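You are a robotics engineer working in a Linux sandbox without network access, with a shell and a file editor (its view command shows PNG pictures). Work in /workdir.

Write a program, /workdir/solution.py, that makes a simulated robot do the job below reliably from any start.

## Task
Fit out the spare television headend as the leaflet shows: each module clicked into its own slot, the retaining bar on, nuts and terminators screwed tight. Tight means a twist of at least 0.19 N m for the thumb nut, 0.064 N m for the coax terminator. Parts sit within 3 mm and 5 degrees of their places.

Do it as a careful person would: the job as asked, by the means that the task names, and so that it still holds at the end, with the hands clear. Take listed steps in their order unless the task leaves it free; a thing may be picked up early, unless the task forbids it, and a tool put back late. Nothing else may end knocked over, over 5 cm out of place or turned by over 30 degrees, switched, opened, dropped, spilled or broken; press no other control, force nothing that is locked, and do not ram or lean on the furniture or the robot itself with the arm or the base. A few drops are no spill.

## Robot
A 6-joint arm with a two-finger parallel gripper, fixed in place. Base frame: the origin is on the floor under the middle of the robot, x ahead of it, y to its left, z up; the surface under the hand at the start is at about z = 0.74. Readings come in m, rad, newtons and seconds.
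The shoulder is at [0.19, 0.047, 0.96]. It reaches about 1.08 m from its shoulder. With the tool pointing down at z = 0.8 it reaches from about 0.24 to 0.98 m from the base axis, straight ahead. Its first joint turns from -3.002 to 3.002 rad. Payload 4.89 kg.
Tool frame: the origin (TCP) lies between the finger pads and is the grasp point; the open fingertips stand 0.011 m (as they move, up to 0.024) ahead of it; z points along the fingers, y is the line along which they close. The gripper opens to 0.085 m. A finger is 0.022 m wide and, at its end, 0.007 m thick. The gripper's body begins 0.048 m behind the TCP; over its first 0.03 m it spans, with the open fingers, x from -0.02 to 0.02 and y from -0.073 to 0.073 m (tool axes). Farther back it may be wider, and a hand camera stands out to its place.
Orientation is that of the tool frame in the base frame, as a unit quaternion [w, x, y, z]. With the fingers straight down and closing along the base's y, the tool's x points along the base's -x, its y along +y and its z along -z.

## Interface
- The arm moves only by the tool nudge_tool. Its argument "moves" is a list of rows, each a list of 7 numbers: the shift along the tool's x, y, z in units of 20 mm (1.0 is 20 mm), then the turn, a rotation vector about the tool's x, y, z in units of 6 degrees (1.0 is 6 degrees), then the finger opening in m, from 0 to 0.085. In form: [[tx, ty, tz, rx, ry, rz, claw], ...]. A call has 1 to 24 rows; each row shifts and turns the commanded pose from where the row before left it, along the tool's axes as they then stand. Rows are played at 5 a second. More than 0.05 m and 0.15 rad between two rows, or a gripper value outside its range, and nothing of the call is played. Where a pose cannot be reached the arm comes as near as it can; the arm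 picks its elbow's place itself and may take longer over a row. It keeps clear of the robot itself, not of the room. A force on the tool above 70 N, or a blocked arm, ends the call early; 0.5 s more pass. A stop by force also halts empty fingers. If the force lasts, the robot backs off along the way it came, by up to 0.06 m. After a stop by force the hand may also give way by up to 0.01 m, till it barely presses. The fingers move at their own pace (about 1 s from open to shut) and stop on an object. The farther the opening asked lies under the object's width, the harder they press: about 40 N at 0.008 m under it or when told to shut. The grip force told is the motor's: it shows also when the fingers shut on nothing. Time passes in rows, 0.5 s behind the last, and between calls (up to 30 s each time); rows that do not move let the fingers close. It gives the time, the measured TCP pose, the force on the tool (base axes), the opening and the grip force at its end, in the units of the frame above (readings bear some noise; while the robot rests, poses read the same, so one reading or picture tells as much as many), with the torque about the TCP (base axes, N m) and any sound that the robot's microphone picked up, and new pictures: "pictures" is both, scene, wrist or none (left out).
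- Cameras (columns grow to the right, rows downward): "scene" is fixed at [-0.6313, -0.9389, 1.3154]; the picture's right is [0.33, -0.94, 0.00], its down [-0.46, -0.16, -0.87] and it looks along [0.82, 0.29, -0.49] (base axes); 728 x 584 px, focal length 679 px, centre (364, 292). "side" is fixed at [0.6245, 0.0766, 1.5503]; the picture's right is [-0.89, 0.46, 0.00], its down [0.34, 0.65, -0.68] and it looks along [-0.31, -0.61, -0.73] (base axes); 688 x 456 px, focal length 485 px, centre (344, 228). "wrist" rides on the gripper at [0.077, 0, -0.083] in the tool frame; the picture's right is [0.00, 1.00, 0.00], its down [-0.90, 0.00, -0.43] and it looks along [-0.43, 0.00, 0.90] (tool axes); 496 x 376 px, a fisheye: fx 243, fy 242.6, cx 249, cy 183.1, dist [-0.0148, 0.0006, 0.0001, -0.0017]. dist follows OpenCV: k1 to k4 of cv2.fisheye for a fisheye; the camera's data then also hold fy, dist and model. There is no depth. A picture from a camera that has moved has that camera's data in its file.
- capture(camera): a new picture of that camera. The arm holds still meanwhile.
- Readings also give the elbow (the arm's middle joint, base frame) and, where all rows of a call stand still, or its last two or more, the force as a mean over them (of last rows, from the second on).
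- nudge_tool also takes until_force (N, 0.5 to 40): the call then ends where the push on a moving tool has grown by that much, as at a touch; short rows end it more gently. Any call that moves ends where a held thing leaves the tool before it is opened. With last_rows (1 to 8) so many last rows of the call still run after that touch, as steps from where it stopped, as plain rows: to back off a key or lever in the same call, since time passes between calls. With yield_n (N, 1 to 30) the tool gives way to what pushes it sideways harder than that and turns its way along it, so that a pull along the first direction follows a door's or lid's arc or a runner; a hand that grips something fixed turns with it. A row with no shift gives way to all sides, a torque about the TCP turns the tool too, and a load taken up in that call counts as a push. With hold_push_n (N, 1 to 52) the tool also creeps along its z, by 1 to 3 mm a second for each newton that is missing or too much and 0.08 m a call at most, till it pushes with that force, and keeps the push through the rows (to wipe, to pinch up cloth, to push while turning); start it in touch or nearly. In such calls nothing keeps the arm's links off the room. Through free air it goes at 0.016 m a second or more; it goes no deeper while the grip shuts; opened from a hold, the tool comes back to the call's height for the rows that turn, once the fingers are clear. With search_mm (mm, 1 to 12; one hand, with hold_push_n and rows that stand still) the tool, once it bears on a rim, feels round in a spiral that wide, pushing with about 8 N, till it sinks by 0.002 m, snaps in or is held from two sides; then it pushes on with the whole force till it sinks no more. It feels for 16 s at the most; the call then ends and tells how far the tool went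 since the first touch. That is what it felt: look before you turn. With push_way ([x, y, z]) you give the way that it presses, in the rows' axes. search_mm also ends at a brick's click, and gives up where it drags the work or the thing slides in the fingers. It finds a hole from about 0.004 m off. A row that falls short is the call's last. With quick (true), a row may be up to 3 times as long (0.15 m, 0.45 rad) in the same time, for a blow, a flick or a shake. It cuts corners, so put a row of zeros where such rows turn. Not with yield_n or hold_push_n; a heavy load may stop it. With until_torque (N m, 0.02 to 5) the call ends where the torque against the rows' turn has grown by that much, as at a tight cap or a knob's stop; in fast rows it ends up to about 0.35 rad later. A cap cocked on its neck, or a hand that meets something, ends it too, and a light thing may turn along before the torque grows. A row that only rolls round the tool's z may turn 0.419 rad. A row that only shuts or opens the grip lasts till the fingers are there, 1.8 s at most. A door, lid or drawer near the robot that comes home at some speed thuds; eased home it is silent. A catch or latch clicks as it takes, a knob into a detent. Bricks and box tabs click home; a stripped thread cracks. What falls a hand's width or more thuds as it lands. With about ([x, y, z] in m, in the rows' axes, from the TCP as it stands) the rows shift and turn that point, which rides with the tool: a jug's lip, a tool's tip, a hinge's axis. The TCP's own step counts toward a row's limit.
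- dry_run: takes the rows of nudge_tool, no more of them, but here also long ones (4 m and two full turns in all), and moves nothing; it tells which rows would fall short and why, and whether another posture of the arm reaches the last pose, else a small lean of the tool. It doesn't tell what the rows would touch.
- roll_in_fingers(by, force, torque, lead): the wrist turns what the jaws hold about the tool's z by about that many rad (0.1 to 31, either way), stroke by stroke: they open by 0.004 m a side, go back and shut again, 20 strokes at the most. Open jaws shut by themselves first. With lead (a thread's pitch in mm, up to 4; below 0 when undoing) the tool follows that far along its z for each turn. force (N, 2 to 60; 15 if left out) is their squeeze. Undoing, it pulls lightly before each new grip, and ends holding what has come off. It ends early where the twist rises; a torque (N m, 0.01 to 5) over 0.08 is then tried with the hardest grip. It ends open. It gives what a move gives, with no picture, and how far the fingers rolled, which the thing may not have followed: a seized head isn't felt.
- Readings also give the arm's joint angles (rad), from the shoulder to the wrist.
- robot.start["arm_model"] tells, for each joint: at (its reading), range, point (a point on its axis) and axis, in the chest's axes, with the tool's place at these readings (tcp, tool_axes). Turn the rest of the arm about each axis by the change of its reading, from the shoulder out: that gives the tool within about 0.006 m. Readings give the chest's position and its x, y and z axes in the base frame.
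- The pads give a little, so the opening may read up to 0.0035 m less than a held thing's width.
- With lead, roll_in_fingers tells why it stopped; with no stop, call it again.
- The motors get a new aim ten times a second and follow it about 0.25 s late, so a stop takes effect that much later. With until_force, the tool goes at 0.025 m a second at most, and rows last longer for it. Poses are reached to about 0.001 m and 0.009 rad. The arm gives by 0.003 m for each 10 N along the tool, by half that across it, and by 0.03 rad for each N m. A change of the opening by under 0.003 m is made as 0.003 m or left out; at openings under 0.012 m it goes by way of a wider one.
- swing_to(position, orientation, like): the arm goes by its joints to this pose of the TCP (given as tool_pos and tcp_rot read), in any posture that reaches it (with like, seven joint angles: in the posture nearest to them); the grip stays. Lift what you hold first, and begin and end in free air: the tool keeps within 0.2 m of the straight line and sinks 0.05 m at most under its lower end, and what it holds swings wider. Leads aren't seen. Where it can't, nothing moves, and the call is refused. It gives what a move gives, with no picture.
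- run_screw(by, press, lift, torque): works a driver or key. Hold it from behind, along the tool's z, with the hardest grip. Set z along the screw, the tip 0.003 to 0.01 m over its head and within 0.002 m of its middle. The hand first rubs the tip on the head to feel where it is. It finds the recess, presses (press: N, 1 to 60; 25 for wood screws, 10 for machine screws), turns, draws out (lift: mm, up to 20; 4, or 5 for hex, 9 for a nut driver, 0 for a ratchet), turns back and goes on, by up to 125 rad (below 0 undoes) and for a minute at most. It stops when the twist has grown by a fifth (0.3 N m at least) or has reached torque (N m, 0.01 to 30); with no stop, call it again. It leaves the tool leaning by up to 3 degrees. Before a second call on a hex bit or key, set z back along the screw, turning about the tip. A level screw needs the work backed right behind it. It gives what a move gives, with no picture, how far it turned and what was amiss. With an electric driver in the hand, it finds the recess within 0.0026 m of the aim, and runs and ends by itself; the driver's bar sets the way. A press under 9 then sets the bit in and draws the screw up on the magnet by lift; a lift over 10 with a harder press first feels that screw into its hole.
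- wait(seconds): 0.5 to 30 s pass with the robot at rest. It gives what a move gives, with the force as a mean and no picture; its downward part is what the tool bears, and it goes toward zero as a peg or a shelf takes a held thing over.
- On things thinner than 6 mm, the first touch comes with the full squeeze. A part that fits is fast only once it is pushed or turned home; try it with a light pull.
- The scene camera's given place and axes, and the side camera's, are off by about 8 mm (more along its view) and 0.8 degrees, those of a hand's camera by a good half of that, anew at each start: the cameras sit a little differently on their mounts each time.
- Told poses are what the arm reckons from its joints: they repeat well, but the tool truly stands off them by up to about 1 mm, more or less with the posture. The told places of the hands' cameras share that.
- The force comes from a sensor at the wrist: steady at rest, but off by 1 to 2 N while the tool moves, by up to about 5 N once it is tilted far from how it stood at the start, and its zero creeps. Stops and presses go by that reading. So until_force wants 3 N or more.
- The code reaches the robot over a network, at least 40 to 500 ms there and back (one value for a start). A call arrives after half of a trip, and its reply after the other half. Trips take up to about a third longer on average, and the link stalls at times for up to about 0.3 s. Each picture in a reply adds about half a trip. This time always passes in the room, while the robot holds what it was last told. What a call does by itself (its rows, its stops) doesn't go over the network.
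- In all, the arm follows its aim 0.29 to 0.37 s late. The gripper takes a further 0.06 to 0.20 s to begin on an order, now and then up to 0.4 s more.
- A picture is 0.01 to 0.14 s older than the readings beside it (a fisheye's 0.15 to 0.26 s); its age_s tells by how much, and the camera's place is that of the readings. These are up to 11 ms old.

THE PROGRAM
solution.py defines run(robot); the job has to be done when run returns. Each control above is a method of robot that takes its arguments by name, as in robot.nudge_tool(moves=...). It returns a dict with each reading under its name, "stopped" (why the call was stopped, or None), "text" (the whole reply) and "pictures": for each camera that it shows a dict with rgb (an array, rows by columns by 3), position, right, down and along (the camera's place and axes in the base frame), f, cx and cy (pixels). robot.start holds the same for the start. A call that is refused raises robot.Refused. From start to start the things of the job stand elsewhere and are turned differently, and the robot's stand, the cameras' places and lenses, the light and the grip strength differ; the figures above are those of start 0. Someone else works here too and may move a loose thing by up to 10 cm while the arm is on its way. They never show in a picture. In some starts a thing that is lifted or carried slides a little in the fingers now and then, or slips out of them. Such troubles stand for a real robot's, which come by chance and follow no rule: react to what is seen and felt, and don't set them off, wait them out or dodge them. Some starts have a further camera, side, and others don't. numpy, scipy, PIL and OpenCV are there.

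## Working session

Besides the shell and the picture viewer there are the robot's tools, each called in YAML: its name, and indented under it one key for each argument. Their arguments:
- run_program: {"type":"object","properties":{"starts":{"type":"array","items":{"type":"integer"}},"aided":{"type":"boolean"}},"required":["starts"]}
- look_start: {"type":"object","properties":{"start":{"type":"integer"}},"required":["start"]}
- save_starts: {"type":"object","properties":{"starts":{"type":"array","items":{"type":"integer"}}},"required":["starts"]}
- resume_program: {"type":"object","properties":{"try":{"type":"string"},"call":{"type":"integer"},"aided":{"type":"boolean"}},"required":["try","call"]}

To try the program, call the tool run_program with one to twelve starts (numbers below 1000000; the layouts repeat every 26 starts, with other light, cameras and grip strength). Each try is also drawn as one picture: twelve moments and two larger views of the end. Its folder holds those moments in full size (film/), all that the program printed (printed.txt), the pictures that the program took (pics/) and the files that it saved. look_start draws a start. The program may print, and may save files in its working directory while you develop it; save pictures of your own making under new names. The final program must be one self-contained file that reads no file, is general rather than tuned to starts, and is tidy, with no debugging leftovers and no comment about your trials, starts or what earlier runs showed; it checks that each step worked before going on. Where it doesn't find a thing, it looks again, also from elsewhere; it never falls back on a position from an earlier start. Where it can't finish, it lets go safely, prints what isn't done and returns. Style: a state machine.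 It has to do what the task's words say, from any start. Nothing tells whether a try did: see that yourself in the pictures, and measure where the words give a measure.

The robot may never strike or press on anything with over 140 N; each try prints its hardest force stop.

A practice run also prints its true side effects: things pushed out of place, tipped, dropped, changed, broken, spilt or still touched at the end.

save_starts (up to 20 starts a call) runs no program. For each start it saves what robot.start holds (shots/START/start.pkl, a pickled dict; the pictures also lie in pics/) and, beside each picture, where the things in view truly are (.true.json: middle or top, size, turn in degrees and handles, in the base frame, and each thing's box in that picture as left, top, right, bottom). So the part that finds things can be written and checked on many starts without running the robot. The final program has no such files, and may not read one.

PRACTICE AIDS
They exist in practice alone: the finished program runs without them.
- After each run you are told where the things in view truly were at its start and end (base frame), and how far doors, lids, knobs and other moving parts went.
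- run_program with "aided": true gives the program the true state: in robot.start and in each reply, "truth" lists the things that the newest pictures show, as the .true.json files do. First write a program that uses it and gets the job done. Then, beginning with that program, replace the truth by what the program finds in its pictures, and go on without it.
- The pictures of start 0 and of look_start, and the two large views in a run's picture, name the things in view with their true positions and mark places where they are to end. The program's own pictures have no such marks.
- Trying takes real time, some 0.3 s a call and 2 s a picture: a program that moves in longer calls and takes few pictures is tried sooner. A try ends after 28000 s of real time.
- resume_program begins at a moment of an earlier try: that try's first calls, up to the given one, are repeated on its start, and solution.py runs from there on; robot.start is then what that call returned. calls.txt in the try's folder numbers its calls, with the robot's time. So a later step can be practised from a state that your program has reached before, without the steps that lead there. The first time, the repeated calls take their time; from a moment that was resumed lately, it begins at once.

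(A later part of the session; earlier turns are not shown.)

```bash
cd /workdir && ls runs | tail -15 && ls runs/032_start169 && cat runs/032_start169/printed.txt | head -60 && cmp solution.py /tmp/final_032.py && wc -l solution.py src/*.py
```

```text
031_start150
031_start151
031_start152
032_start153
032_start154
032_start155
032_start156
032_start157
032_start158
032_start159
032_start160
032_start161
032_start162
032_start163
032_start169
calls.txt
film
film.png
pics
printed.txt
solution.py
front terminator: it slipped out of the fingers
front terminator: it is not in sight
front terminator: it is not in sight
front terminator: it is not in sight
front terminator: it is not in sight
front terminator: it is not in sight
front terminator: it is not in sight
front terminator: it is not in sight
front terminator: it is not in sight
front terminator: it is not in sight
front terminator: it is not in sight
front terminator: it is not in sight
front terminator: it is not in sight
front terminator: it is not in sight
front terminator: the arm fell short
front terminator: it is not in sight
front terminator: it is not in sight
front terminator: it is not in sight
Not done: front terminator, rear terminator
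  2309 solution.py
   161 src/a_geom.py
   157 src/b_shape.py
    99 src/c_models.py
   126 src/d_space.py
   156 src/e_view.py
   108 src/f1_edges.py
   114 src/f2_kinds.py
   127 src/f3_search.py
   384 src/f4_scene.py
   179 src/g_arm.py
   183 src/h_plan.py
   544 src/i_job.py
    45 src/tracing.py
  4692 total
```

```bash
cd /workdir && cat src/i_job.py
```

```text
from g_arm import *  # BUILD-DROP

# --------------------------------------------------------------------------------------------
# The job, as a state machine: each state is a method that returns the next one
# --------------------------------------------------------------------------------------------
PATIENCE = 18  # setbacks that are borne for one part
SQUEEZE = 0.010  # the fingers are asked to close by this much more than a part's width
SURVEY = [(-0.42, -0.18), (-0.42, 0.12), (-0.14, 0.15), (0.14, 0.15), (0.42, 0.12), (0.42, -0.18), (0.14, -0.2), (-0.14, -0.2)]
CLOSE_UPS = [(-0.1, (0.5, 0, -1), 0), (-0.08, (0, 0, -1), 90), (0, (0, 0.55, -1), 90),  # where along the chassis, which way, and the roll
             (0.12, (0, 0.3, -1), 90), (0.1, (-0.5, 0, -1), 180), (0.1, (0, -0.1, -1), -90)]
PROBES = [(0, 0), (2, 0), (-2, 0), (0, 2), (0, -2), (4, 0), (-4, 0)]  # mm along and across the chassis, to feel for a slot's guides


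class Job:
    def __init__(self, robot):
        self.arm, self.scene = Arm(robot), Scene()
        self.pilot = Pilot(self.arm, self.scene)
        self.part = self.scene.chassis  # the thing in work
        self.views = []  # the newest views of it
        self.last_seen = None  # where to look for it first, once it is lost
        self.move = None
        self.held = None  # its pose in the tool's frame, while it is in the fingers
        self.target = None  # the tool's pose that puts it in its place
        self.attempt = None  # the tool's pose for picking it up or putting it down, while that is being tried
        self.refuge = None  # the pose to which the hand backs off after a setback
        self.tries = 0
        self.rechecked = set()  # what has been measured anew since the last step or setback
        self.to_go = 0.0  # how far a cap has still to be screwed down

    def run(self):
        state = self.find_chassis
        while state is not None:
            trace_state(self, state)  # BUILD-DROP
            try:
                state = state()
            except Exception as trouble:  # whatever went wrong, the hand has to be backed off safely
                trace_trouble(trouble)  # BUILD-DROP
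                state = self.after(trouble)

    # ---- finding the things ----

    def find_chassis(self):
        scene, pilot, chassis = self.scene, self.pilot, self.scene.chassis
        floor = grid(shift(z=scene.table), 1.1, 1.1)
        floor = floor[:, floor[0, :, 0] > -0.4]
        views = [self.arm.look()]
        self.arm.camera.balance(views)
        chassis.pose = None
        bearing = np.arctan2(self.arm.tool[1, 3], self.arm.tool[0, 3])
        for turn in np.radians([0, 40, -40, 80, -80, 120, -120]):
            for cloud, odds in itertools.islice(patches_of_colour(chassis.kind, [Sighting(views[-1], "red frame")], floor, 0.06), 2):
                near = pilot.look_round(odds @ cloud, 0.4, 3)
                fit = scene.find(chassis, near, floor)
                if fit.merit > 0.5:
                    chassis.pose, self.views = fit.pose, near
                    return self.survey
            views += pilot.look_at(apply(rot_z(bearing + turn), (0.65, 0, scene.table)), 0.5)
            self.arm.camera.balance(views)
        raise Setback("the chassis is not in sight")

    def look_over_table(self, stray=0.0):
        spots = SURVEY + self.scene.rng.normal(size=np.shape(SURVEY)) * stray
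        return [view for xy in spots for view in self.pilot.look_at(apply(self.scene.chassis.pose, (*xy, 0)), 0.42)]

    def survey(self):
        scene, chassis = self.scene, self.scene.chassis
        views = self.views + self.look_over_table()
        self.arm.camera.balance(views)
        scene.square_up(views, mount_spread=(1, 1, 1, 0.2, 0.2, 0.2))
        if not scene.calibrate(views, 1):
            raise Setback("the chassis does not fit its pictures")
        scene.map_table(views)
        for x, way, roll in CLOSE_UPS:
            views += self.pilot.look_at(apply(chassis.pose, (x, 0, PLATE * MM)), 0.22, chassis.pose[:3, :3] @ way, yaw_of(chassis.pose) + roll * DEG)
        self.views = views
        return self.feel_height

    def feel_height(self):
        """Touches the chassis's plate, since the pictures leave its height in doubt."""
        arm, scene = self.arm, self.scene
        over = scene.chassis.pose @ shift(0.135, 0.012, PLATE * MM + finger_reach(0) + 0.07)
        self.refuge = self.pilot.reach(*self.handiest([over @ rot_z(turn) @ DOWN for turn in (np.pi / 2, -np.pi / 2)]), opening=0.0)
        if not (arm.line(shift(z=-0.06) @ self.refuge, step=0.005, until_force=5) and arm.touch(shift(z=-0.082) @ self.refuge, 3)):
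            raise Setback("its plate is not at the height that the pictures show")
        scene.table = arm.tool[2, 3] - finger_reach(0) - PLATE * MM
        arm.line(self.refuge)
        self.refuge = None
        if not scene.calibrate(self.views, 0.01):
            raise Setback("the chassis does not fit its pictures")
        return self.take_stock

    def take_stock(self):
        scene, views = self.scene, self.views
        scene.seek(scene.module_stand, views, scene.floor, 0.4)
        if scene.seek(scene.card_stand, views, scene.floor, 0.35):
            above = self.pilot.look_round(scene.card_stand.centre + 0.05 * UP, 0.26, 3)
            scene.find_cards(above)
            views = views + above
        for part in scene.parts:
            if part.pose is None:
                scene.seek(part, views, scene.floor)
        for stand in scene.card_stand, scene.module_stand:
            if stand.pose is not None:
                scene.follow(stand, scene.views_of(stand, stand.centre, views))
        scene.map_clutter(views)
        return self.choose

    def find_stand_again(self):
        """A card is not where it stood, so the stand may have been moved with all its cards."""
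        scene, stand = self.scene, self.scene.card_stand
        self.rechecked.add(stand)
        views = self.pilot.look_round(self.last_seen if stand.pose is None else stand.centre + 0.05 * UP, 0.33, 3)
        before = {card: card.pose for card in scene.parts if scene.in_stand(card)}
        for card in before:
            card.pose = None
        if scene.seek(stand, views, grid(shift(*self.last_seen[:2], scene.table), 0.25, 0.25), 0.35):
            scene.find_cards(views)
        for card, T in before.items():
            card.pose = T if card.pose is None else card.pose
        return self.inspect

    def choose(self):
        self.part = next((part for part in self.scene.parts if not part.done), None)
        self.last_seen, self.tries, self.rechecked = None, 0, set()
        if self.part is None:
            self.part = self.scene.chassis
            return self.withdraw
        return self.search if self.part.pose is None else self.inspect

    def search(self):
        """Looks for the part where it was lost, then all over the table, and closely wherever its colour shows."""
        scene, part = self.scene, self.part
        part.pose = None
        if self.last_seen is not None and self.seek_at(self.last_seen):
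            return self.inspect
        views = self.look_over_table(stray=0.05)
        scene.refresh(None, views, part)
        if scene.seek(part, views, scene.floor) or any(map(self.seek_at, scene.likely_spots(part, views))):
            return self.inspect
        self.last_seen = scene.seat(part)[:3, 3] if self.last_seen is None else self.last_seen + scene.rng.normal(size=3) * 0.1
        raise Setback("it is not in sight")

    def seek_at(self, point):
        spot = np.r_[point[:2], self.scene.table]
        views = self.pilot.look_round(spot + 0.05 * UP, 0.28, 3)
        self.scene.refresh(spot, views, self.part)
        return self.scene.seek_near(self.part, views, spot)

    def inspect(self):
        """Measures the part from close by."""
        scene, part = self.scene, self.part
        self.last_seen, self.attempt = part.centre, None
        self.views = self.pilot.look_round(part.centre, max(0.18, 1.6 * part.shape.radius), 2, part)
        if part is scene.bar:  # views from over its length leave its height in doubt
            across = np.cross(UP, part.pose[:3, 0])
            way = np.copysign(0.6, across @ (scene.chassis.centre - part.centre)) * across - UP
            self.views += self.pilot.look_at(part.centre, 0.25, way, subject=part)
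        in_stand = scene.in_stand(part)
        found = scene.follow(part, self.views)
        moved = np.linalg.norm(part.centre - self.last_seen)
        if in_stand and (moved > 0.008 or not found) and scene.card_stand not in self.rechecked:
            return self.find_stand_again
        if not found:
            return self.search
        if moved > 0.02 or part.failed:
            scene.refresh(self.last_seen, self.views, part)
        if moved > 0.02:
            raise Setback("it is not where it was")
        if part.kind.round:
            axis = part.pose[:3, 2]
            lying = abs(axis[2]) < 0.7
            for way in (-1, 1) if lying else ():
                self.views += self.pilot.look_at(part.centre, 0.17, way * axis - 0.9 * UP, subject=part)
            if not scene.orient(part, self.views) and not lying:  # a lying cap is stood up and seen again in any case
                raise Setback("its ends are not in sight")
        on_side = part is scene.bar and not scene.is_placed(part) and not scene.align(part, self.views)
        scene.polish(part, self.views)
        return self.tip_over if on_side and part.setbacks else self.plan

    # ---- picking up and carrying ----

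    def plan(self):
        part = self.part
        if self.scene.is_placed(part):
            return self.press if part.is_module else self.take_to_screw if part.thread else self.tick_off
        self.move = Planner(self.scene, self.arm.kin, part).from_rest()
        return self.drag if self.move is None else self.approach

    def drag(self):
        """Draws a part that the hand cannot grip a little way over the table."""
        stroke = Planner(self.scene, self.arm.kin, self.part).drag()
        if stroke is not None:
            self.draw(*stroke, push=12)
        raise Setback("the hand could not get at it")

    def tip_over(self):
        """Rolls the bar off its side, where it lies flat and within reach."""
        stroke = Planner(self.scene, self.arm.kin, self.part).tip()
        if stroke is None or self.part.kind.settled(self.part.pose, self.scene.table) is None:
            return self.plan
        self.draw(*stroke, push=6)
        raise Setback("it lay on its side")

    def draw(self, tool, way, push):
        """Sets the tips of the shut fingers on the part, and draws them along."""
        arm = self.arm
        self.refuge = self.pilot.reach(shift(z=0.04) @ tool, opening=0.0)
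        if arm.touch(shift(z=-0.006) @ tool, 3):
            arm.play([], still=8, hold_push_n=push, push_way=arm.down())
            arm.line(shift(*way) @ arm.tool, step=0.002, hold_push_n=push, push_way=arm.down())
            self.part.pose, self.refuge = shift(*way) @ self.part.pose, shift(z=0.04) @ arm.tool

    def approach(self):
        """Goes to the part and makes sure that it is still there."""
        part, move = self.part, self.move
        self.attempt = move.tool
        self.pilot.reach(move.tool @ shift(z=-STAND_OFF), opening=move.grasp.gape)
        held, view = inv(move.tool) @ part.pose, self.arm.look()
        if not self.scene.confirm(part, view):
            raise Setback("it is not where it was")
        self.scene.polish(part, [*self.views, view])
        self.move = move._replace(tool=part.pose @ inv(held))
        return self.grasp

    def grasp(self):
        arm, move = self.arm, self.move
        self.refuge = arm.aim
        arm.line(move.tool @ shift(z=-0.045))
        if not arm.line(move.tool, step=0.004, until_force=6, still=2):
            if self.scene.in_stand(self.part):  # its handle may be at the other end
                self.part.pose = self.part.pose @ rot_z(np.pi)
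            raise Setback("the fingers met something")
        miss = inv(arm.tool) @ move.tool
        arm.grip(move.grasp.width - SQUEEZE)
        if not -4.5 * MM < arm.opening - move.grasp.width < 2.5 * MM:
            arm.grip(move.grasp.gape)
            raise Setback("the fingers did not close on it")
        self.hold(pose(miss[:3, 3] * (1, 0, 1), rotvec_of(miss) * (0, 1, 0)) @ move.cock @ inv(move.tool) @ self.part.pose)
        return self.lift

    def hold(self, held):
        self.held, self.part.pose = held, None
        self.arm.held_width, self.pilot.load = self.arm.opening, load_of(self.part, held)

    def forget_load(self):
        self.held = self.arm.held_width = self.pilot.load = None

    def release(self):
        """Opens the fingers and draws them back."""
        arm = self.arm
        self.part.pose = arm.tool @ self.held
        self.forget_load()
        arm.grip(self.move.grasp.gape)
        self.refuge = arm.aim @ shift(z=-STAND_OFF)
        if not arm.line(self.refuge, step=0.008):
            raise Setback("the hand was stopped on leaving it")
        self.refuge = None

    def lift(self):
        arm, start = self.arm, self.arm.aim
        self.refuge = None
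        if not arm.line(shift(z=self.move.lift) @ start, step=0.005, until_force=15):
            arm.touch(start, 5)
            self.release()
            raise Setback("it is caught on something")
        if self.part.kind.round and self.move.to_seat:  # a cap stands out against the table, but not against the chassis
            self.measure_hold(arm.look())
        return self.carry

    def measure_hold(self, view):
        kind, expected = self.part.kind, self.held
        self.hold(self.scene.in_fingers(self.part, view, expected))
        if gap(self.held, expected)[1] > 10 * DEG and not kind.round or self.move.to_seat and not kind.fit_for_seat(self.held):
            raise Setback("it has swung in the fingers")

    def goal(self):
        return self.scene.chassis.pose @ self.move.target if self.move.to_seat else self.move.target

    def over_goal(self):
        """The tool's pose that holds the part clear over the place where it is to go."""
        sunk = self.scene.table - apply(self.goal(), self.part.shape.corners)[:, 2].min()
        return shift(z=self.part.hover if self.move.to_seat else LIFT + sunk) @ self.goal() @ inv(self.held)

    def carry(self):
        """Takes the part over its place, and measures it in the fingers."""
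        arm, part, move = self.arm, self.part, self.move
        over, self.attempt = self.over_goal(), self.goal() @ inv(self.held)
        if move.to_seat and over[2, 2] > -0.95:  # a leaning hand's load hides what is under it
            back = -unit(over[:3, 0] * (1, 1, 0))
            if self.pilot.travel((shift(*(far * back + 0.02 * UP)) @ over for far in (0.13, 0.09)), pictures="wrist") is not None:
                if self.sight_chassis(arm.look()) is None:
                    return self.find_chassis_again
        self.refuge = self.pilot.reach(over, pictures="wrist")
        view = arm.look()
        if not (part.kind.round and move.to_seat):
            self.measure_hold(view)
        if not move.to_seat:
            self.target = move.target @ inv(self.held)
            return self.put_down
        chassis = self.sight_chassis(view)
        if chassis is None:
            return self.find_chassis_again
        self.target = chassis @ move.target @ inv(self.held)
        self.tries += 1
        return self.insert if part.is_module else self.start_thread if part.thread else self.lay_bar

    def sight_chassis(self, view):
        T = self.scene.sight_chassis(view, [(self.part.shape, view.tool @ self.held)])
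        return self.scene.chassis.pose if T is None and self.scene.chassis in self.rechecked else T

    def find_chassis_again(self):
        scene, chassis = self.scene, self.scene.chassis
        self.refuge = None
        views = self.pilot.look_round(chassis.centre, 0.33, 3)
        if not scene.follow(chassis, views):
            raise Setback("the chassis is not in sight")
        scene.square_up(views)
        scene.polish(chassis, views)
        scene.put_chassis(chassis.pose)
        self.rechecked.add(chassis)
        return self.plan_again

    def plan_again(self):
        """Finds a way on for the part in the fingers; after many tries it is put down to be taken anew."""
        set_down = self.tries > 0 and (self.tries % 2 == 0 or self.part.kind.round) or self.part.setbacks % 5 == 4
        self.move = Planner(self.scene, self.arm.kin, self.part).from_hand(self.move.grasp, self.held, set_down) or self.move
        return self.carry

    def height(self):
        """How far the held part stands over its target."""
        return (self.arm.tool @ self.held)[2, 3] - (self.target @ self.held)[2, 3]

    def lower(self, height, force):
        """Goes down until the part is this far over its target. Tells whether it got there untouched."""
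        return self.arm.line(shift(z=height) @ self.target, step=0.004, until_force=force, still=2)

    def put_down(self):
        if self.lower(0.006, 10):
            self.arm.touch(shift(z=-0.012) @ self.target, 3)
        self.release()
        self.part.moves += 1
        if self.part.moves % 4 == 0:
            raise Setback("it has been taken anew many times")
        return self.inspect

    # ---- modules ----

    def insert(self):
        """Eases the module into the mouth of its slot, and pushes it down its guides as far as the fingers have room."""
        arm, space = self.arm, self.pilot.space()
        depth = next((h for h in (0.002, 0.007) if space.room(shift(z=h) @ self.target, arm.opening) > 0), LET_GO)
        arm.line(shift(z=self.part.hover) @ self.target)
        arm.heard = ""
        if self.lower(0.082, 6) and self.feel_for_guides():
            self.lower(depth, 20)
        if self.height() > 0.025:
            raise Setback("it did not go into its slot")
        rise = self.height()
        self.release()
        self.part.pose = shift(z=rise) @ self.scene.seat(self.part)
        return self.press

    def feel_for_guides(self):
        """Tells whether the module has entered its guides, whose tops lie a little under the plate."""
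        arm = self.arm
        for probe in PROBES:
            aside = shift(*(self.scene.chassis.pose[:3, :2] @ probe * MM)) @ self.target
            if any(probe) and not arm.line(shift(z=0.078) @ aside, step=0.004, until_force=10, still=1):
                break
            if not arm.touch(shift(z=0.06) @ aside, 13):
                note(f"  guides at {probe}")  # BUILD-DROP
                self.target = blend(self.target, aside, 0.6)
                return True
            if self.height() > 0.077:
                break
        return False

    def press(self):
        """Pushes a module home with the tips of the shut fingers."""
        arm, part, seat = self.arm, self.part, self.scene.seat(self.part)
        home = seat @ shift(0, HANDLE_Y * MM, HANDLE_TOP * MM + finger_reach(0))
        rise = part.pose[2, 3] - seat[2, 3] + 0.015
        self.refuge = self.pilot.reach(*self.handiest([home @ shift(z=rise) @ rot_z(k * np.pi / 2) @ DOWN for k in range(4)]), opening=0.0)
        for force in (25, 38):
            if arm.line(shift(z=-rise - 0.022) @ self.refuge, step=0.003, until_force=force, still=2):
                raise Setback("it is not in its slot")
            height = arm.tool[2, 3] - home[2, 3]
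            note(f"  press {height * 1e3:.1f} {arm.heard}")  # BUILD-DROP
            arm.line(self.refuge)
            if "snap" in arm.heard and height < 2 * MM:
                return self.tick_off
        if height > 0.8 * MM:
            raise Setback("it did not click home")
        return self.tick_off

    def handiest(self, goals):
        """Those of the goals that the arm can take, the nearest first."""
        solved = [(self.arm.kin.solve(T), T) for T in goals]
        return [T for _, T in sorted(((np.abs(q - self.arm.q).max(), T) for q, T in solved if q is not None), key=lambda pair: pair[0])]

    # ---- the bar ----

    def feel_for_hole(self):
        self.arm.play([], still=6, hold_push_n=8, search_mm=4, push_way=self.arm.down())

    def lay_bar(self):
        arm = self.arm
        arm.line(shift(z=self.part.hover) @ self.target)
        for _ in range(3):
            arm.touch(shift(z=-0.004) @ self.target, 4)
            if self.height() < 0.008:
                self.release()
                return self.inspect
            self.feel_for_hole()
            self.target = shift(z=-self.height()) @ arm.tool
        raise Setback("it did not go over the studs")

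    # ---- nuts and terminators ----

    def start_thread(self):
        """Sets the cap on its stud or port."""
        arm, part = self.arm, self.part
        length = part.thread.top * MM - part.seat[2, 3]
        arm.line(shift(z=part.hover) @ self.target)
        if not arm.touch(self.target, 3):
            raise Setback("it met no thread")
        if self.height() > length - 1.5 * MM:
            self.feel_for_hole()
        note(f"  on thread {self.height() * 1e3:.1f} of {length * 1e3:.1f}")  # BUILD-DROP
        if self.height() > length + 1 * MM or np.linalg.norm((arm.tool - self.target)[:2, 3]) > 5 * MM:
            raise Setback("it did not find its thread")
        return self.catch_thread

    def catch_thread(self):
        """Turns the cap back and forth under a light push, without letting go. Its thread has caught if a light pull does not lift it."""
        arm = self.arm
        back = np.clip(-0.5 - arm.q[5], -3.2, 0)
        for turn in back, min(3.2, 2.8 - arm.q[5] - back):
            axis = shift(*apply(arm.tool @ self.held, self.part.shape.centre))
            turns = np.linspace(0, turn, int(abs(turn) / 0.14) + 2)[1:]
            arm.play([axis @ rot_z(-angle) @ inv(axis) @ arm.tool for angle in turns], hold_push_n=6)
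        self.to_go = self.height()
        if not arm.touch(shift(z=0.012) @ arm.tool, 3):
            raise Setback("its thread did not catch")
        note(f"  caught {self.to_go * 1e3:.1f} {self.height() * 1e3:.1f}")  # BUILD-DROP
        arm.line(shift(z=self.to_go - self.height()) @ arm.tool)
        return self.screw

    def take_to_screw(self):
        """Takes hold of a cap that sits on its thread already."""
        arm, part, grasp = self.arm, self.part, self.part.kind.grasps[0]
        seat = self.scene.seat(part)
        there = shift(*(part.centre - apply(seat, part.shape.centre))) @ seat
        over = self.handiest([shift(z=0.03) @ there @ turn @ grasp.tool for turn in part.kind.turns])
        self.refuge = self.pilot.reach(*over, opening=grasp.gape)
        self.move = Move(grasp, None, None, 0, part.seat, True)
        if not arm.line(shift(z=-0.03) @ self.refuge, step=0.004, until_force=6, still=2):
            raise Setback("the fingers met something")
        self.held = inv(arm.tool) @ there
        self.target = seat @ inv(self.held)
        self.to_go = self.height()
        return self.screw

    def screw(self):
        """Rolls the cap down its thread until the twist rises, which has to be near the thread's end."""
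        arm, part = self.arm, self.part
        self.forget_load()
        part.pose = self.scene.seat(part)
        self.refuge = shift(z=0.04) @ arm.tool
        while self.to_go > -0.005:
            self.to_go -= arm.roll(part.thread) / (2 * np.pi) * part.thread.pitch * MM
            note(f"  screw {self.to_go * 1e3:.1f} hand {(arm.tool - self.target)[2, 3] * 1e3:.1f} off {((arm.tool - self.target)[:2, 3] * 1e3).round(1)} tilt {np.arccos(-arm.tool[2, 2]) / DEG:.1f}")  # BUILD-DROP
            if arm.stopped:
                break
            arm.line(frame((*arm.tool[:2, 3], self.target[2, 3] + max(self.to_go, 0)), arm.tool[:3, 1], -UP), still=2)
        tight = "rose to the torque" in arm.stopped
        arm.grip(self.move.grasp.gape)
        arm.line(shift(z=0.04) @ arm.tool, step=0.008)
        self.refuge = None
        if not tight or self.to_go > 0.003:
            raise Setback("it did not come tight")
        return self.tick_off

    # ---- the end of a step, and of the job ----

    def tick_off(self):
        self.part.done, self.part.pose, self.refuge = True, self.scene.seat(self.part), None
        return self.choose

    def withdraw(self):
        """Leaves the hand clear of the work."""
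        self.pilot.travel(shift(z=rise) @ self.arm.aim for rise in (0.15, 0.08, 0.04))
        return self.finish

    def finish(self):
        left = [part.name for part in self.scene.parts if not part.done]
        print("Not done: " + ", ".join(left) if left else "The headend is fitted out.")
        return None

    # ---- setbacks ----

    def after(self, trouble):
        part = self.part
        print(f"{part.name}: {trouble}")
        note(f"!! {part.name}: {trouble}")  # BUILD-DROP
        part.setbacks += 1
        self.rechecked = set()
        if isinstance(trouble, Dropped):
            self.last_seen = apply(self.arm.tool @ self.held, part.shape.centre)
            self.forget_load()
            self.arm.claw = min(self.move.grasp.gape, 0.085)
        elif self.attempt is not None:
            part.failed.append(self.attempt)
        self.attempt = None
        return self.back_off if part.setbacks < PATIENCE + 3 else self.finish

    def back_off(self):
        """Draws the hand back. A part that does not come along is let go where it sticks."""
        arm, part = self.arm, self.part
        refuge, self.refuge = shift(z=0.02) @ arm.aim if self.refuge is None else self.refuge, None
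        if self.held is None:
            arm.line(refuge, step=0.008, until_force=25)
        elif arm.touch(refuge, 4 if part.thread else 15) and self.move.to_seat and gap(arm.tool @ self.held, self.goal())[0] < part.hover:
            self.release()
        if part.setbacks >= PATIENCE:
            return self.give_up
        if part is self.scene.chassis:
            return self.find_chassis
        if self.held is not None:
            return self.plan_again
        return self.search if part.pose is None else self.inspect

    def give_up(self):
        """Puts down what the hand holds."""
        if self.held is not None:
            self.move = Planner(self.scene, self.arm.kin, self.part).from_hand(self.move.grasp, self.held, True) or self.move
            self.pilot.travel([self.over_goal()], until_force=15)
            self.arm.touch(shift(z=self.scene.table - self.arm.aim[2, 3]) @ self.arm.aim, 6)
            self.release()
        return self.withdraw


def run(robot):
    Job(robot).run()
```

```bash
cd /workdir && cat src/g_arm.py src/h_plan.py
```

```text
from h_plan import *  # BUILD-DROP


# --------------------------------------------------------------------------------------------
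# The arm
# --------------------------------------------------------------------------------------------
class Setback(Exception):
    """A step did not work; the job looks again and goes on."""


class Dropped(Setback):
    """The held part has left the fingers."""


def tool_pose(reply):
    w, x, y, z = reply["tcp_rot"]
    return pose(reply["tool_pos"], Rotation.from_quat([x, y, z, w]).as_rotvec())


class Arm:
    def __init__(self, robot):
        self.robot = robot
        self.kin = Kinematics(robot.start)
        self.heard = ""  # every sound since this was last cleared
        self.take(robot.start)
        self.aim = self.tool  # the commanded pose, from which the next row counts
        self.claw = min(self.opening, 0.085)
        self.held_width = None
        self.camera = Camera(robot.start["pictures"]["wrist"], self.tool)

    def take(self, reply):
        self.reply = reply
        self.tool = tool_pose(reply)
        self.q = np.delete(reply["joint angles"], 2)
        self.opening = reply["opening"]
        self.short = any(key.startswith("out of reach") for key in reply)
        self.stopped = reply["stopped"] or "out of reach" * self.short
        self.heard += str(reply.get("heard", ""))
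        self.force = np.array(reply.get("mean force", reply["contact_force"]))  # BUILD-DROP

    def play(self, poses, still=0, **options):
        """Runs the tool through the poses. Tells whether it got to the end."""
        poses = list(poses)
        poses += [poses[-1] if poses else self.aim] * still
        calls = -(-len(poses) // 24)
        for part in np.array_split(np.arange(len(poses)), calls):
            rows, aim = [], self.aim
            for i in part:
                step, aim = inv(aim) @ poses[i], poses[i]
                rows.append([*(step[:3, 3] / 0.02).tolist(), *(rotvec_of(step) / (6 * DEG)).tolist(), float(self.claw)])
            extra = {key: value for key, value in options.items() if key != "pictures" or part[-1] == len(poses) - 1}
            self.take(self.robot.nudge_tool(moves=rows, **extra))
            self.aim = aim
            trace_call(self, len(rows), extra)  # BUILD-DROP
            if self.stopped or "hold_push_n" in options:
                self.aim = self.tool
                break
        if self.held_width and self.opening < self.held_width - 5 * MM:
            raise Dropped("it slipped out of the fingers")
        if self.short:
            raise Setback("the arm fell short")
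        return not self.stopped

    def line(self, goal, step=0.02, **options):
        distance, angle = gap(self.aim, goal)
        count = int(max(distance / step, angle / 0.1)) + 1
        return self.play([blend(self.aim, goal, (i + 1) / count) for i in range(count)], **options)

    def follow(self, route, step, **options):
        """Runs along joint waypoints, easing in and out at each, and comes to rest."""
        poses = []
        for a, b in zip(route, route[1:]):
            fine = [self.kin.forward(q) for q in np.linspace(a, b, 21)]
            length = np.cumsum([0] + [max(np.divide(gap(A, B), (step, 0.125))) for A, B in zip(fine, fine[1:])])
            if length[-1] > 0.01:
                speeds = np.minimum(1, 0.4 * np.arange(1, int(length[-1]) + 4))
                speeds = np.minimum(speeds, speeds[::-1])
                marks = np.interp(np.cumsum(speeds) / speeds.sum() * length[-1], length, np.linspace(0, 1, 21))
                poses += [self.kin.forward(a + (b - a) * mark) for mark in [*marks, 1]]
        arrived = self.play(poses, still=2, **options)
        if arrived:
            self.aim = blend(self.aim, self.tool, 0.5)
        return arrived

    def touch(self, goal, force):
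        """Creeps toward the goal. Tells whether the tool met something on the way."""
        return not self.line(goal, step=1.5 * MM, until_force=force, still=2)

    def down(self):
        """The way down, in the tool's axes."""
        return (-self.tool[2, :3]).tolist()

    def grip(self, opening):
        self.claw = opening
        self.play([], still=1)

    def roll(self, thread):
        """Screws on what lies between the fingers, and tells by what angle."""
        self.take(self.robot.roll_in_fingers(by=12, torque=thread.torque, lead=thread.pitch))
        self.aim, self.claw = self.tool, self.opening
        trace_call(self, 0, dict(roll=1))  # BUILD-DROP
        return max(self.reply["fingers rolled"], 0.1)

    def look(self):
        """The picture that came with the last reply, or a new one."""
        picture = (self.reply.get("pictures") or {}).get("wrist") or self.robot.capture(camera="wrist")["pictures"]["wrist"]
        view = View(self.camera, picture, self.tool, self.opening)
        trace_view(self, view, picture)  # BUILD-DROP
        return view


class Pilot:
    """Takes the hand and its load through the known scene."""

    def __init__(self, arm, scene):
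        self.arm, self.scene = arm, scene
        self.load = None  # the held part's surface, in the tool's frame

    def space(self):
        return self.scene.space(self.arm.kin)

    def travel(self, goals, opening=None, margin=0.018, **options):
        """Goes to the first of the goals to which there is a clear way, and returns it; None if there is none."""
        arm, space = self.arm, self.space()
        opening = arm.claw if opening is None else opening
        width = arm.opening if self.load is not None else min(opening, arm.claw)
        for goal in goals:
            route = space.route(arm.q, goal, width, self.load, margin)
            if route is not None:
                if opening < arm.claw:
                    arm.grip(opening)
                if not arm.follow(route, 0.045 if self.load is None else 0.03, **options):
                    raise Setback(f"the arm was stopped: {arm.stopped}")
                if opening > arm.claw:
                    arm.grip(opening)
                return goal
        return None

    def reach(self, *goals, **options):
        """The same, with less room to spare if need be."""
        for margin in (0.018, 0.003):
            goal = self.travel(goals, margin=margin, **options)
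            if goal is not None:
                return goal
        raise Setback("there is no clear way")

    def viewpoints(self, target, distance, wish, roll, subject, unlike):
        """Tool poses for a look at the target, each with a cost."""
        arm = self.arm
        directions = [-UP, wish] + [np.array([np.sin(t) * np.cos(a), np.sin(t) * np.sin(a), -np.cos(t)])
                                    for t in np.radians([14, 28, 42, 56]) for a in np.arange(12) * 30 * DEG]
        points = target[None] if subject is None else apply(subject.pose, subject.kind.facets[0][::4])
        others = [] if subject is None else self.scene.placed(subject)
        for direction in directions:
            if any(direction @ unit(target - view.eye) > np.cos(26 * DEG) for view in unlike):
                continue
            eye = target - distance * direction
            cost = np.arccos(min(1, direction @ wish)) + 1.5 * np.mean(sight(eye, points + 0.01 * unit(eye - points), others, 0) < 1)
            for turn in np.arange(12) * 30 * DEG if roll is None else roll + np.radians([0, 20, -20]):
                T = frame(eye, (np.cos(turn), np.sin(turn), 0), direction) @ inv(arm.camera.mount)
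                q = arm.kin.solve(T) if T[2, 2] < -0.45 else None
                if q is not None and q[2] > 0.3:
                    yield cost + 0.12 * np.abs(q - arm.q).max() + 0.3 * np.arccos(-T[2, 2]), T

    def look_at(self, target, distance, wish=-UP, roll=None, subject=None, unlike=()):
        """A list with one view of the target, from another side than those it is to be unlike; empty if there is no way."""
        arm, space = self.arm, self.space()
        opening = arm.claw if self.load is not None else 0.085
        options = [(cost + 0.6 * (far - 1), T) for far in (1, 1.35, 1.9)
                   for cost, T in self.viewpoints(np.asarray(target), far * distance, unit(wish), roll, subject, unlike)]
        goals = (T for _, T in sorted(options, key=lambda option: option[0]) if space.room(T, opening, self.load) > 0.02)
        wanted = dict(pictures="wrist") if opening <= arm.claw else {}
        return [] if self.travel(itertools.islice(goals, 12), opening, **wanted) is None else [arm.look()]

    def look_round(self, target, distance, count, subject=None, wish=-UP):
        views = []
        for _ in range(count):
            views += self.look_at(target, distance, wish, subject=subject, unlike=views)
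        return views
from f4_scene import *  # BUILD-DROP

# --------------------------------------------------------------------------------------------
# Choosing holds
# --------------------------------------------------------------------------------------------
STAND_OFF = 0.06  # the hand comes to a part, and leaves it, along this much of its own axis
LIFT = 0.025  # a part leaves the table, and comes to it, straight up and down over this height
LET_GO = 0.012  # a module may be let go this far above its seat

TIGHT_SPOT = list(itertools.product((0, 2, 4), (0, -8, 8, -15, 15)))  # mm and degrees by which a hold may be raised and cocked there

Hold = collections.namedtuple("Hold", "cost tool cock")  # the closing fingers turn the part by `cock`, in the tool's frame
Move = collections.namedtuple("Move", "grasp tool cock lift target to_seat")


def load_of(part, T):
    """The part's surface as balls, for its pose in any frame."""
    points = apply(T, part.kind.skin)
    return np.column_stack([points, np.zeros(len(points))])


class Place:
    """A pose in which a part is picked up or put down; it leaves or comes from `rise` above."""

    def __init__(self, part, space, T, rise, leeway=((0, 0),)):
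        self.kind, self.failed = part.kind, part.failed
        self.space, self.pose, self.rise, self.leeway = space, T, rise, leeway
        self.hold = functools.cache(self.best_hold)

    def best_hold(self, grasp):
        kin, tips, reachable = self.space.kin, shift(z=finger_reach(grasp.width)), []
        for (higher, angle), T in itertools.product(self.leeway, self.pose @ self.kind.turns @ grasp.tool):
            cock = tips @ rot_x(angle * DEG) @ inv(tips)
            T = shift(z=higher * MM) @ T @ cock
            q = kin.solve(T) if T[2, 2] < -0.2 else None
            if q is not None:
                posture = 0.4 * (1 + T[2, 2]) + 0.6 * ramp(q[2], 0.6, 0.15) + 0.15 * ramp(abs(q[5]), 0.5, 3)
                failures = sum(np.all(np.less(gap(T, tried), (0.02, 8 * DEG))) for tried in self.failed)
                reachable.append(Hold(posture + 0.12 * higher + 0.03 * abs(angle) + 0.6 * failures, T, cock))
        best = Hold(np.inf, None, None)
        for hold in sorted(reachable, key=lambda hold: hold.cost):
            if hold.cost < best.cost:
                best = min(best, hold._replace(cost=hold.cost + self.crowding(hold.tool, grasp)), key=lambda hold: hold.cost)
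        return best

    def crowding(self, T, grasp):
        """The cost of having little room around a tool pose; infinite if the hand cannot come, grip and leave."""
        stations = [(T, grasp.gape), (T, grasp.width), (shift(z=self.rise) @ T, grasp.width)]
        stations += [(T @ shift(z=-back), grasp.gape) for back in (0.02, 0.04, STAND_OFF)]
        qs = [self.space.kin.solve(S) for S, _ in stations]
        if any(q is None for q in qs) or np.ptp(qs, axis=0).max() > 1.2:
            return np.inf
        least = FAR
        for (S, opening), q in zip(stations, qs):
            least = min(least, self.space.room(S, opening, q=q))
            if least < 0:
                return np.inf
        return 0.5 * ramp(least, 0.006, 0)


class Planner:
    """Finds the next move of a part: to its seat if one hold will do, else to a free spot on the table."""

    def __init__(self, scene, kinematics, part):
        self.scene, self.part, self.kind = scene, part, part.kind
        self.space = scene.space(kinematics, part)
        slack = LET_GO * part.is_module
        self.seat = Place(part, self.space, shift(z=slack) @ scene.seat(part), part.hover - slack)
        self.onward = functools.cache(self.best_onward)
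        self.pick = functools.cache(self.best_pick)

    def stops(self):
        """Places on bare table, well within reach, where the part may rest. The bar may also just be put a little aside."""
        scene, part, kind = self.scene, self.part, self.kind
        points, bare = scene.floor[::4, ::4].reshape(-1, 3), scene.bare[::4, ::4].ravel()
        reach = np.linalg.norm((points - self.space.kin.base)[:, :2], axis=1)
        room = np.min([bare] + [shape.distance(apply(inv(T), points + 0.01 * UP)) for shape, T in scene.placed(part)], axis=0)
        worth = np.minimum(room, 0.15) - 0.5 * np.maximum(abs(reach - 0.55) - 0.1, 0) - 0.1 * np.linalg.norm(points - self.seat.pose[:3, 3], axis=1)
        worth[room < kind.girth / 2 + 0.03] = -np.inf

        def free(poses):
            return [Place(part, self.space, T, LIFT) for T in poses if self.space.solids.room(load_of(part, T)) > 0.025]

        stops = []
        while len(stops) < 12 * (1 + len(kind.rests)) and worth.max() > -np.inf:
            point = points[worth.argmax()]
            worth[np.linalg.norm(points - point, axis=1) < 0.15] = -np.inf
            poses = np.array([shift(*point[:2], scene.table) @ turn @ rest for rest in kind.rests for turn in [np.eye(4), *SPINS]])
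            stops += free(poses[kind.unlike(poses, np.zeros(len(poses)), len(poses), MM)])
        if part is scene.bar and part.pose is not None:
            aside = points[(room > 0.04) & (np.linalg.norm(points - part.centre, axis=1) < 0.2)][::3]
            stops += free(shift(*point) @ rot_z(yaw_of(part.pose)) @ kind.rests[0] for point in aside)
        return stops

    def best_onward(self, grasp, stops_left):
        """The cost to the end for the part held in a grasp, and the place where it goes next."""
        if stops_left == 0:
            return self.seat.hold(grasp).cost if grasp.final else np.inf, self.seat
        options = [(self.pick(stop, stops_left - 1)[0] + stop.hold(grasp).cost + self.sweep(stop), stop)
                   for stop in self.stops if self.pick(stop, stops_left - 1)[0] < np.inf]
        return min(options, key=lambda option: option[0], default=(np.inf, None))

    def sweep(self, stop):
        """The cost of the way to a stop: the longer a part, the more it may hit if it sags."""
        return 0 if self.part.pose is None else 8 * self.part.shape.radius * gap(self.part.pose, stop.pose)[0]

    def best_pick(self, place, stops_left):
        """The cost to the end for the part lying in a place, and the grasp to take it in."""
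        best = np.inf, None
        for grasp in self.kind.grasps:
            if grasp.cost < best[0] and (grasp.final or stops_left) and place.hold(grasp).cost < np.inf:
                cost = grasp.cost + place.hold(grasp).cost + self.onward(grasp, stops_left)[0]
                best = min(best, (cost, grasp), key=lambda option: option[0])
        return best

    def lift_off(self):
        """How far the part has to rise to be clear of what it stands in or leans on."""
        rises = np.arange(2 * LIFT if self.part.is_module and self.part.pose[2, 2] > 0.9 else LIFT, 0.13, 0.005)
        return next((r for r in rises if self.space.room_of(load_of(self.part, shift(z=r - 0.008) @ self.part.pose)) > 0.003), rises[-1])

    def move(self, grasp, hold, lift, held, place):
        """The target is the part's pose: in the chassis's frame for its seat, else in the base frame."""
        target, to_seat = place.hold(grasp).tool @ held, place is self.seat
        return Move(grasp, hold.tool, hold.cock, lift, self.part.seat @ inv(place.pose) @ target if to_seat else target, to_seat)

    def from_rest(self):
        """The first move of a part that lies or stands somewhere; if need be, with less room than usual."""
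        part, lift, tight = self.part, self.lift_off(), copy.copy(self.space)
        tight.doubt = -MM
        sources = Place(part, self.space, part.pose, lift), Place(part, tight, part.pose, lift, TIGHT_SPOT)
        for source, stops in itertools.product(sources, range(3)):
            cost, grasp = self.pick(source, stops)
            if cost < 2.5 + 2.5 * stops + (source is sources[1]):
                note(f"  plan cost {cost:.2f} stops {stops} grasp {self.kind.grasps.index(grasp)} w{grasp.width * 1e3:.0f} lift {lift:.3f}" + " TIGHT" * (source is sources[1]))  # BUILD-DROP
                hold = source.hold(grasp)
                return self.move(grasp, hold, lift, hold.cock @ inv(hold.tool) @ part.pose, self.onward(grasp, stops)[1])
        return None

    def drag(self):
        """A pose of the shut fingers on top of the part, and a way to draw it to where it can be gripped; None if there is none."""
        part, space = self.part, self.space
        top = np.r_[part.centre[:2], apply(part.pose, part.shape.corners)[:, 2].max()]
        outward, ring = unit((top - space.kin.base) * (1, 1, 0)), [turn[:3, 0] for turn in [np.eye(4), *SPINS]]
        tools = [frame(top, across, slant(-outward, lean)) @ shift(z=-finger_reach(0)) for lean in (0, 20, 40, 55, 65) for across in ring]
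        tools = [shift(z=top[2] - apply(T, Hand.at(0).shape.corners)[:, 2].min()) @ T for T in tools]
        rooms = {(far, k): space.solids.room(load_of(part, shift(*(far * ring[k])) @ part.pose)) for far in (0, 0.015, 0.03, 0.045, 0.06) for k in range(12)}
        options = []
        for far, k in itertools.product((0.03, 0.06), range(12)):
            if all(room > min(rooms[0, k], 0.004) - MM for (at, way), room in rooms.items() if way == k and at <= far):
                end = Place(part, space, shift(*(far * ring[k])) @ part.pose, LIFT)
                options.append((sum(np.exp(-grasp.cost - end.hold(grasp).cost) for grasp in self.kind.grasps) + rooms[far, k], far * ring[k]))
        return self.first_clear((T, way) for _, way in sorted(options, key=lambda option: -option[0]) for T in tools)

    def tip(self):
        """The same for the bar: drawn across by the very rim of its top, it rolls on to its next face."""
        along, top = self.part.pose[:3, 0], self.part.centre + BAR_HEIGHT / 2 * MM * UP
        ways = [side * np.cross(UP, along) for side in (-1, 1)]
        return self.first_clear((frame(top + x * along + 0.0145 * way, turn * along, -UP) @ shift(z=-finger_reach(0)), 0.016 * way)
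                                for x in (0, -0.05, 0.05, -0.1, 0.1) for way in ways for turn in (-1, 1))

    def first_clear(self, strokes):
        for T, way in strokes:
            if all(self.space.room(shift(*(share * way + rise * UP)) @ T, 0) > 0 for share in (0, 0.5, 1) for rise in (0, 0.04)):
                return T, way
        return None

    def from_hand(self, grasp, held, set_down):
        """The same for a part that is in the fingers already; with `set_down` it goes to the table in any case.

        If the hand cannot lay it flat as it hangs, it is set on an edge, and swings flat between the pads.
        """
        pads = shift(z=finger_reach(grasp.width) - 0.01)
        for swing in (0, 15, -15, 30, -30, 45, -45, 60, -60):
            trial = copy.copy(grasp)
            trial.tool = inv(pads @ rot_y(swing * DEG) @ inv(pads) @ held)
            trial.final = grasp.final and self.kind.fit_for_seat(held)
            for stops in range(set_down or swing != 0, 3):
                cost, place = self.onward(trial, stops)
                if cost < np.inf:
                    note(f"  from hand cost {cost:.2f} stops {stops} swing {swing}")  # BUILD-DROP
                    return self.move(trial, Hold(0, None, None), 0, held, place)
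        return None
```

View /workdir/runs/032_start169/film.png

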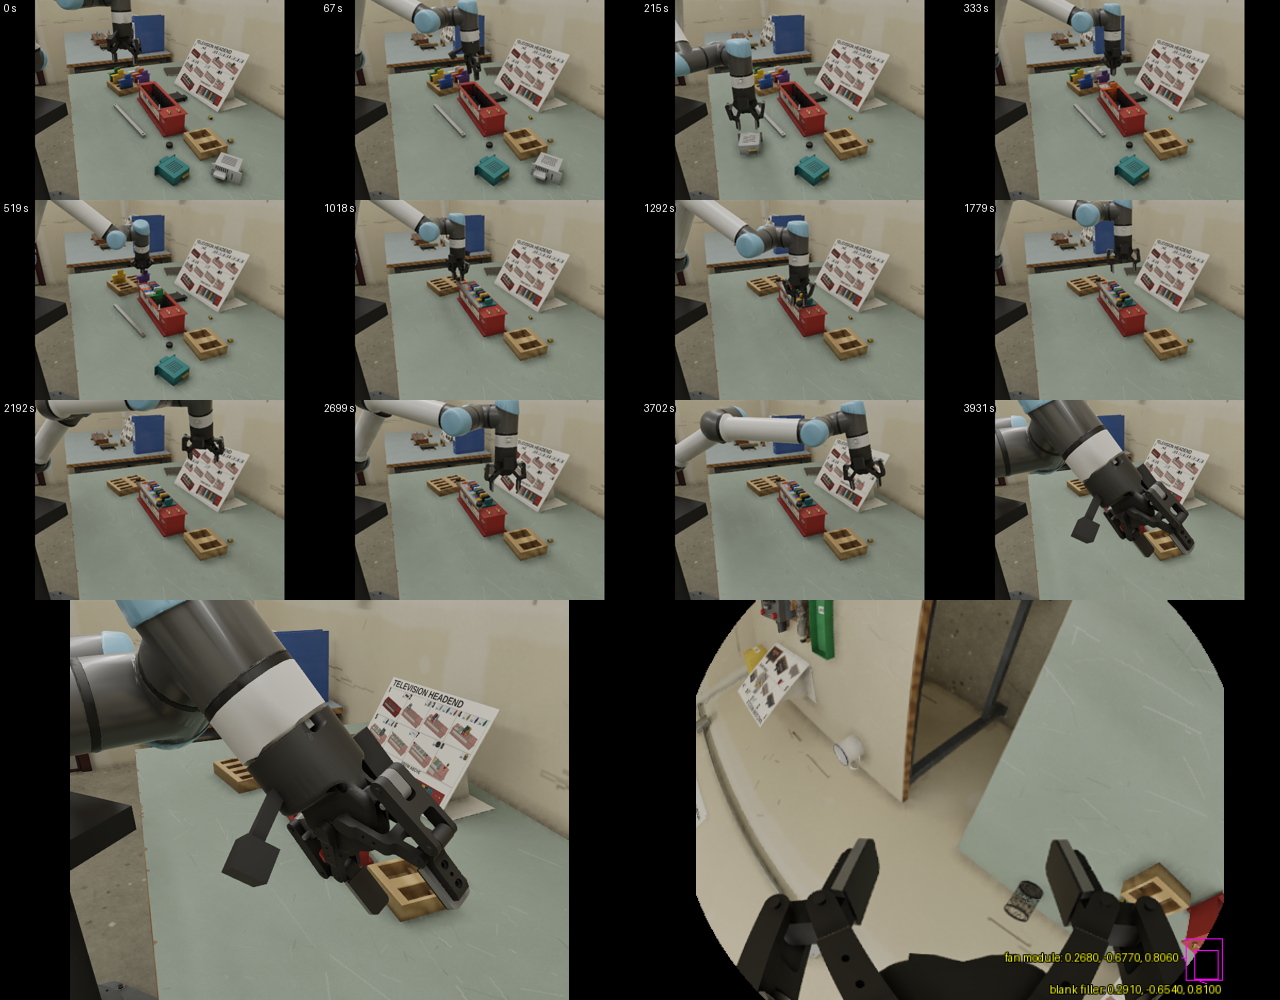

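```bash
cd /workdir && wc -l runs/032_start169/calls.txt && sed -n 1,6p runs/032_start169/calls.txt | cut -c1-250; grep -n "roll_in" runs/032_start169/calls.txt | cut -c1-200; ls runs/032_start169/pics | wc -l; ls runs/032_start169/film
```

```text
859 runs/032_start169/calls.txt
1 5.2 s nudge_tool
2 8.4 s nudge_tool
3 12.6 s nudge_tool
4 20.5 s nudge_tool
5 24.4 s nudge_tool
6 30.4 s nudge_tool
318:318 1017.9 s roll_in_fingers
320:320 1070.5 s roll_in_fingers
322:322 1129.1 s roll_in_fingers
346:346 1239.9 s roll_in_fingers
348:348 1291.8 s roll_in_fingers
350:350 1351.3 s roll_in_fingers
1040
00_0s.png
01_67s.png
02_215s.png
03_333s.png
04_519s.png
05_1018s.png
06_1292s.png
07_1779s.png
08_2192s.png
09_2699s.png
10_3702s.png
11_3931s.png
```

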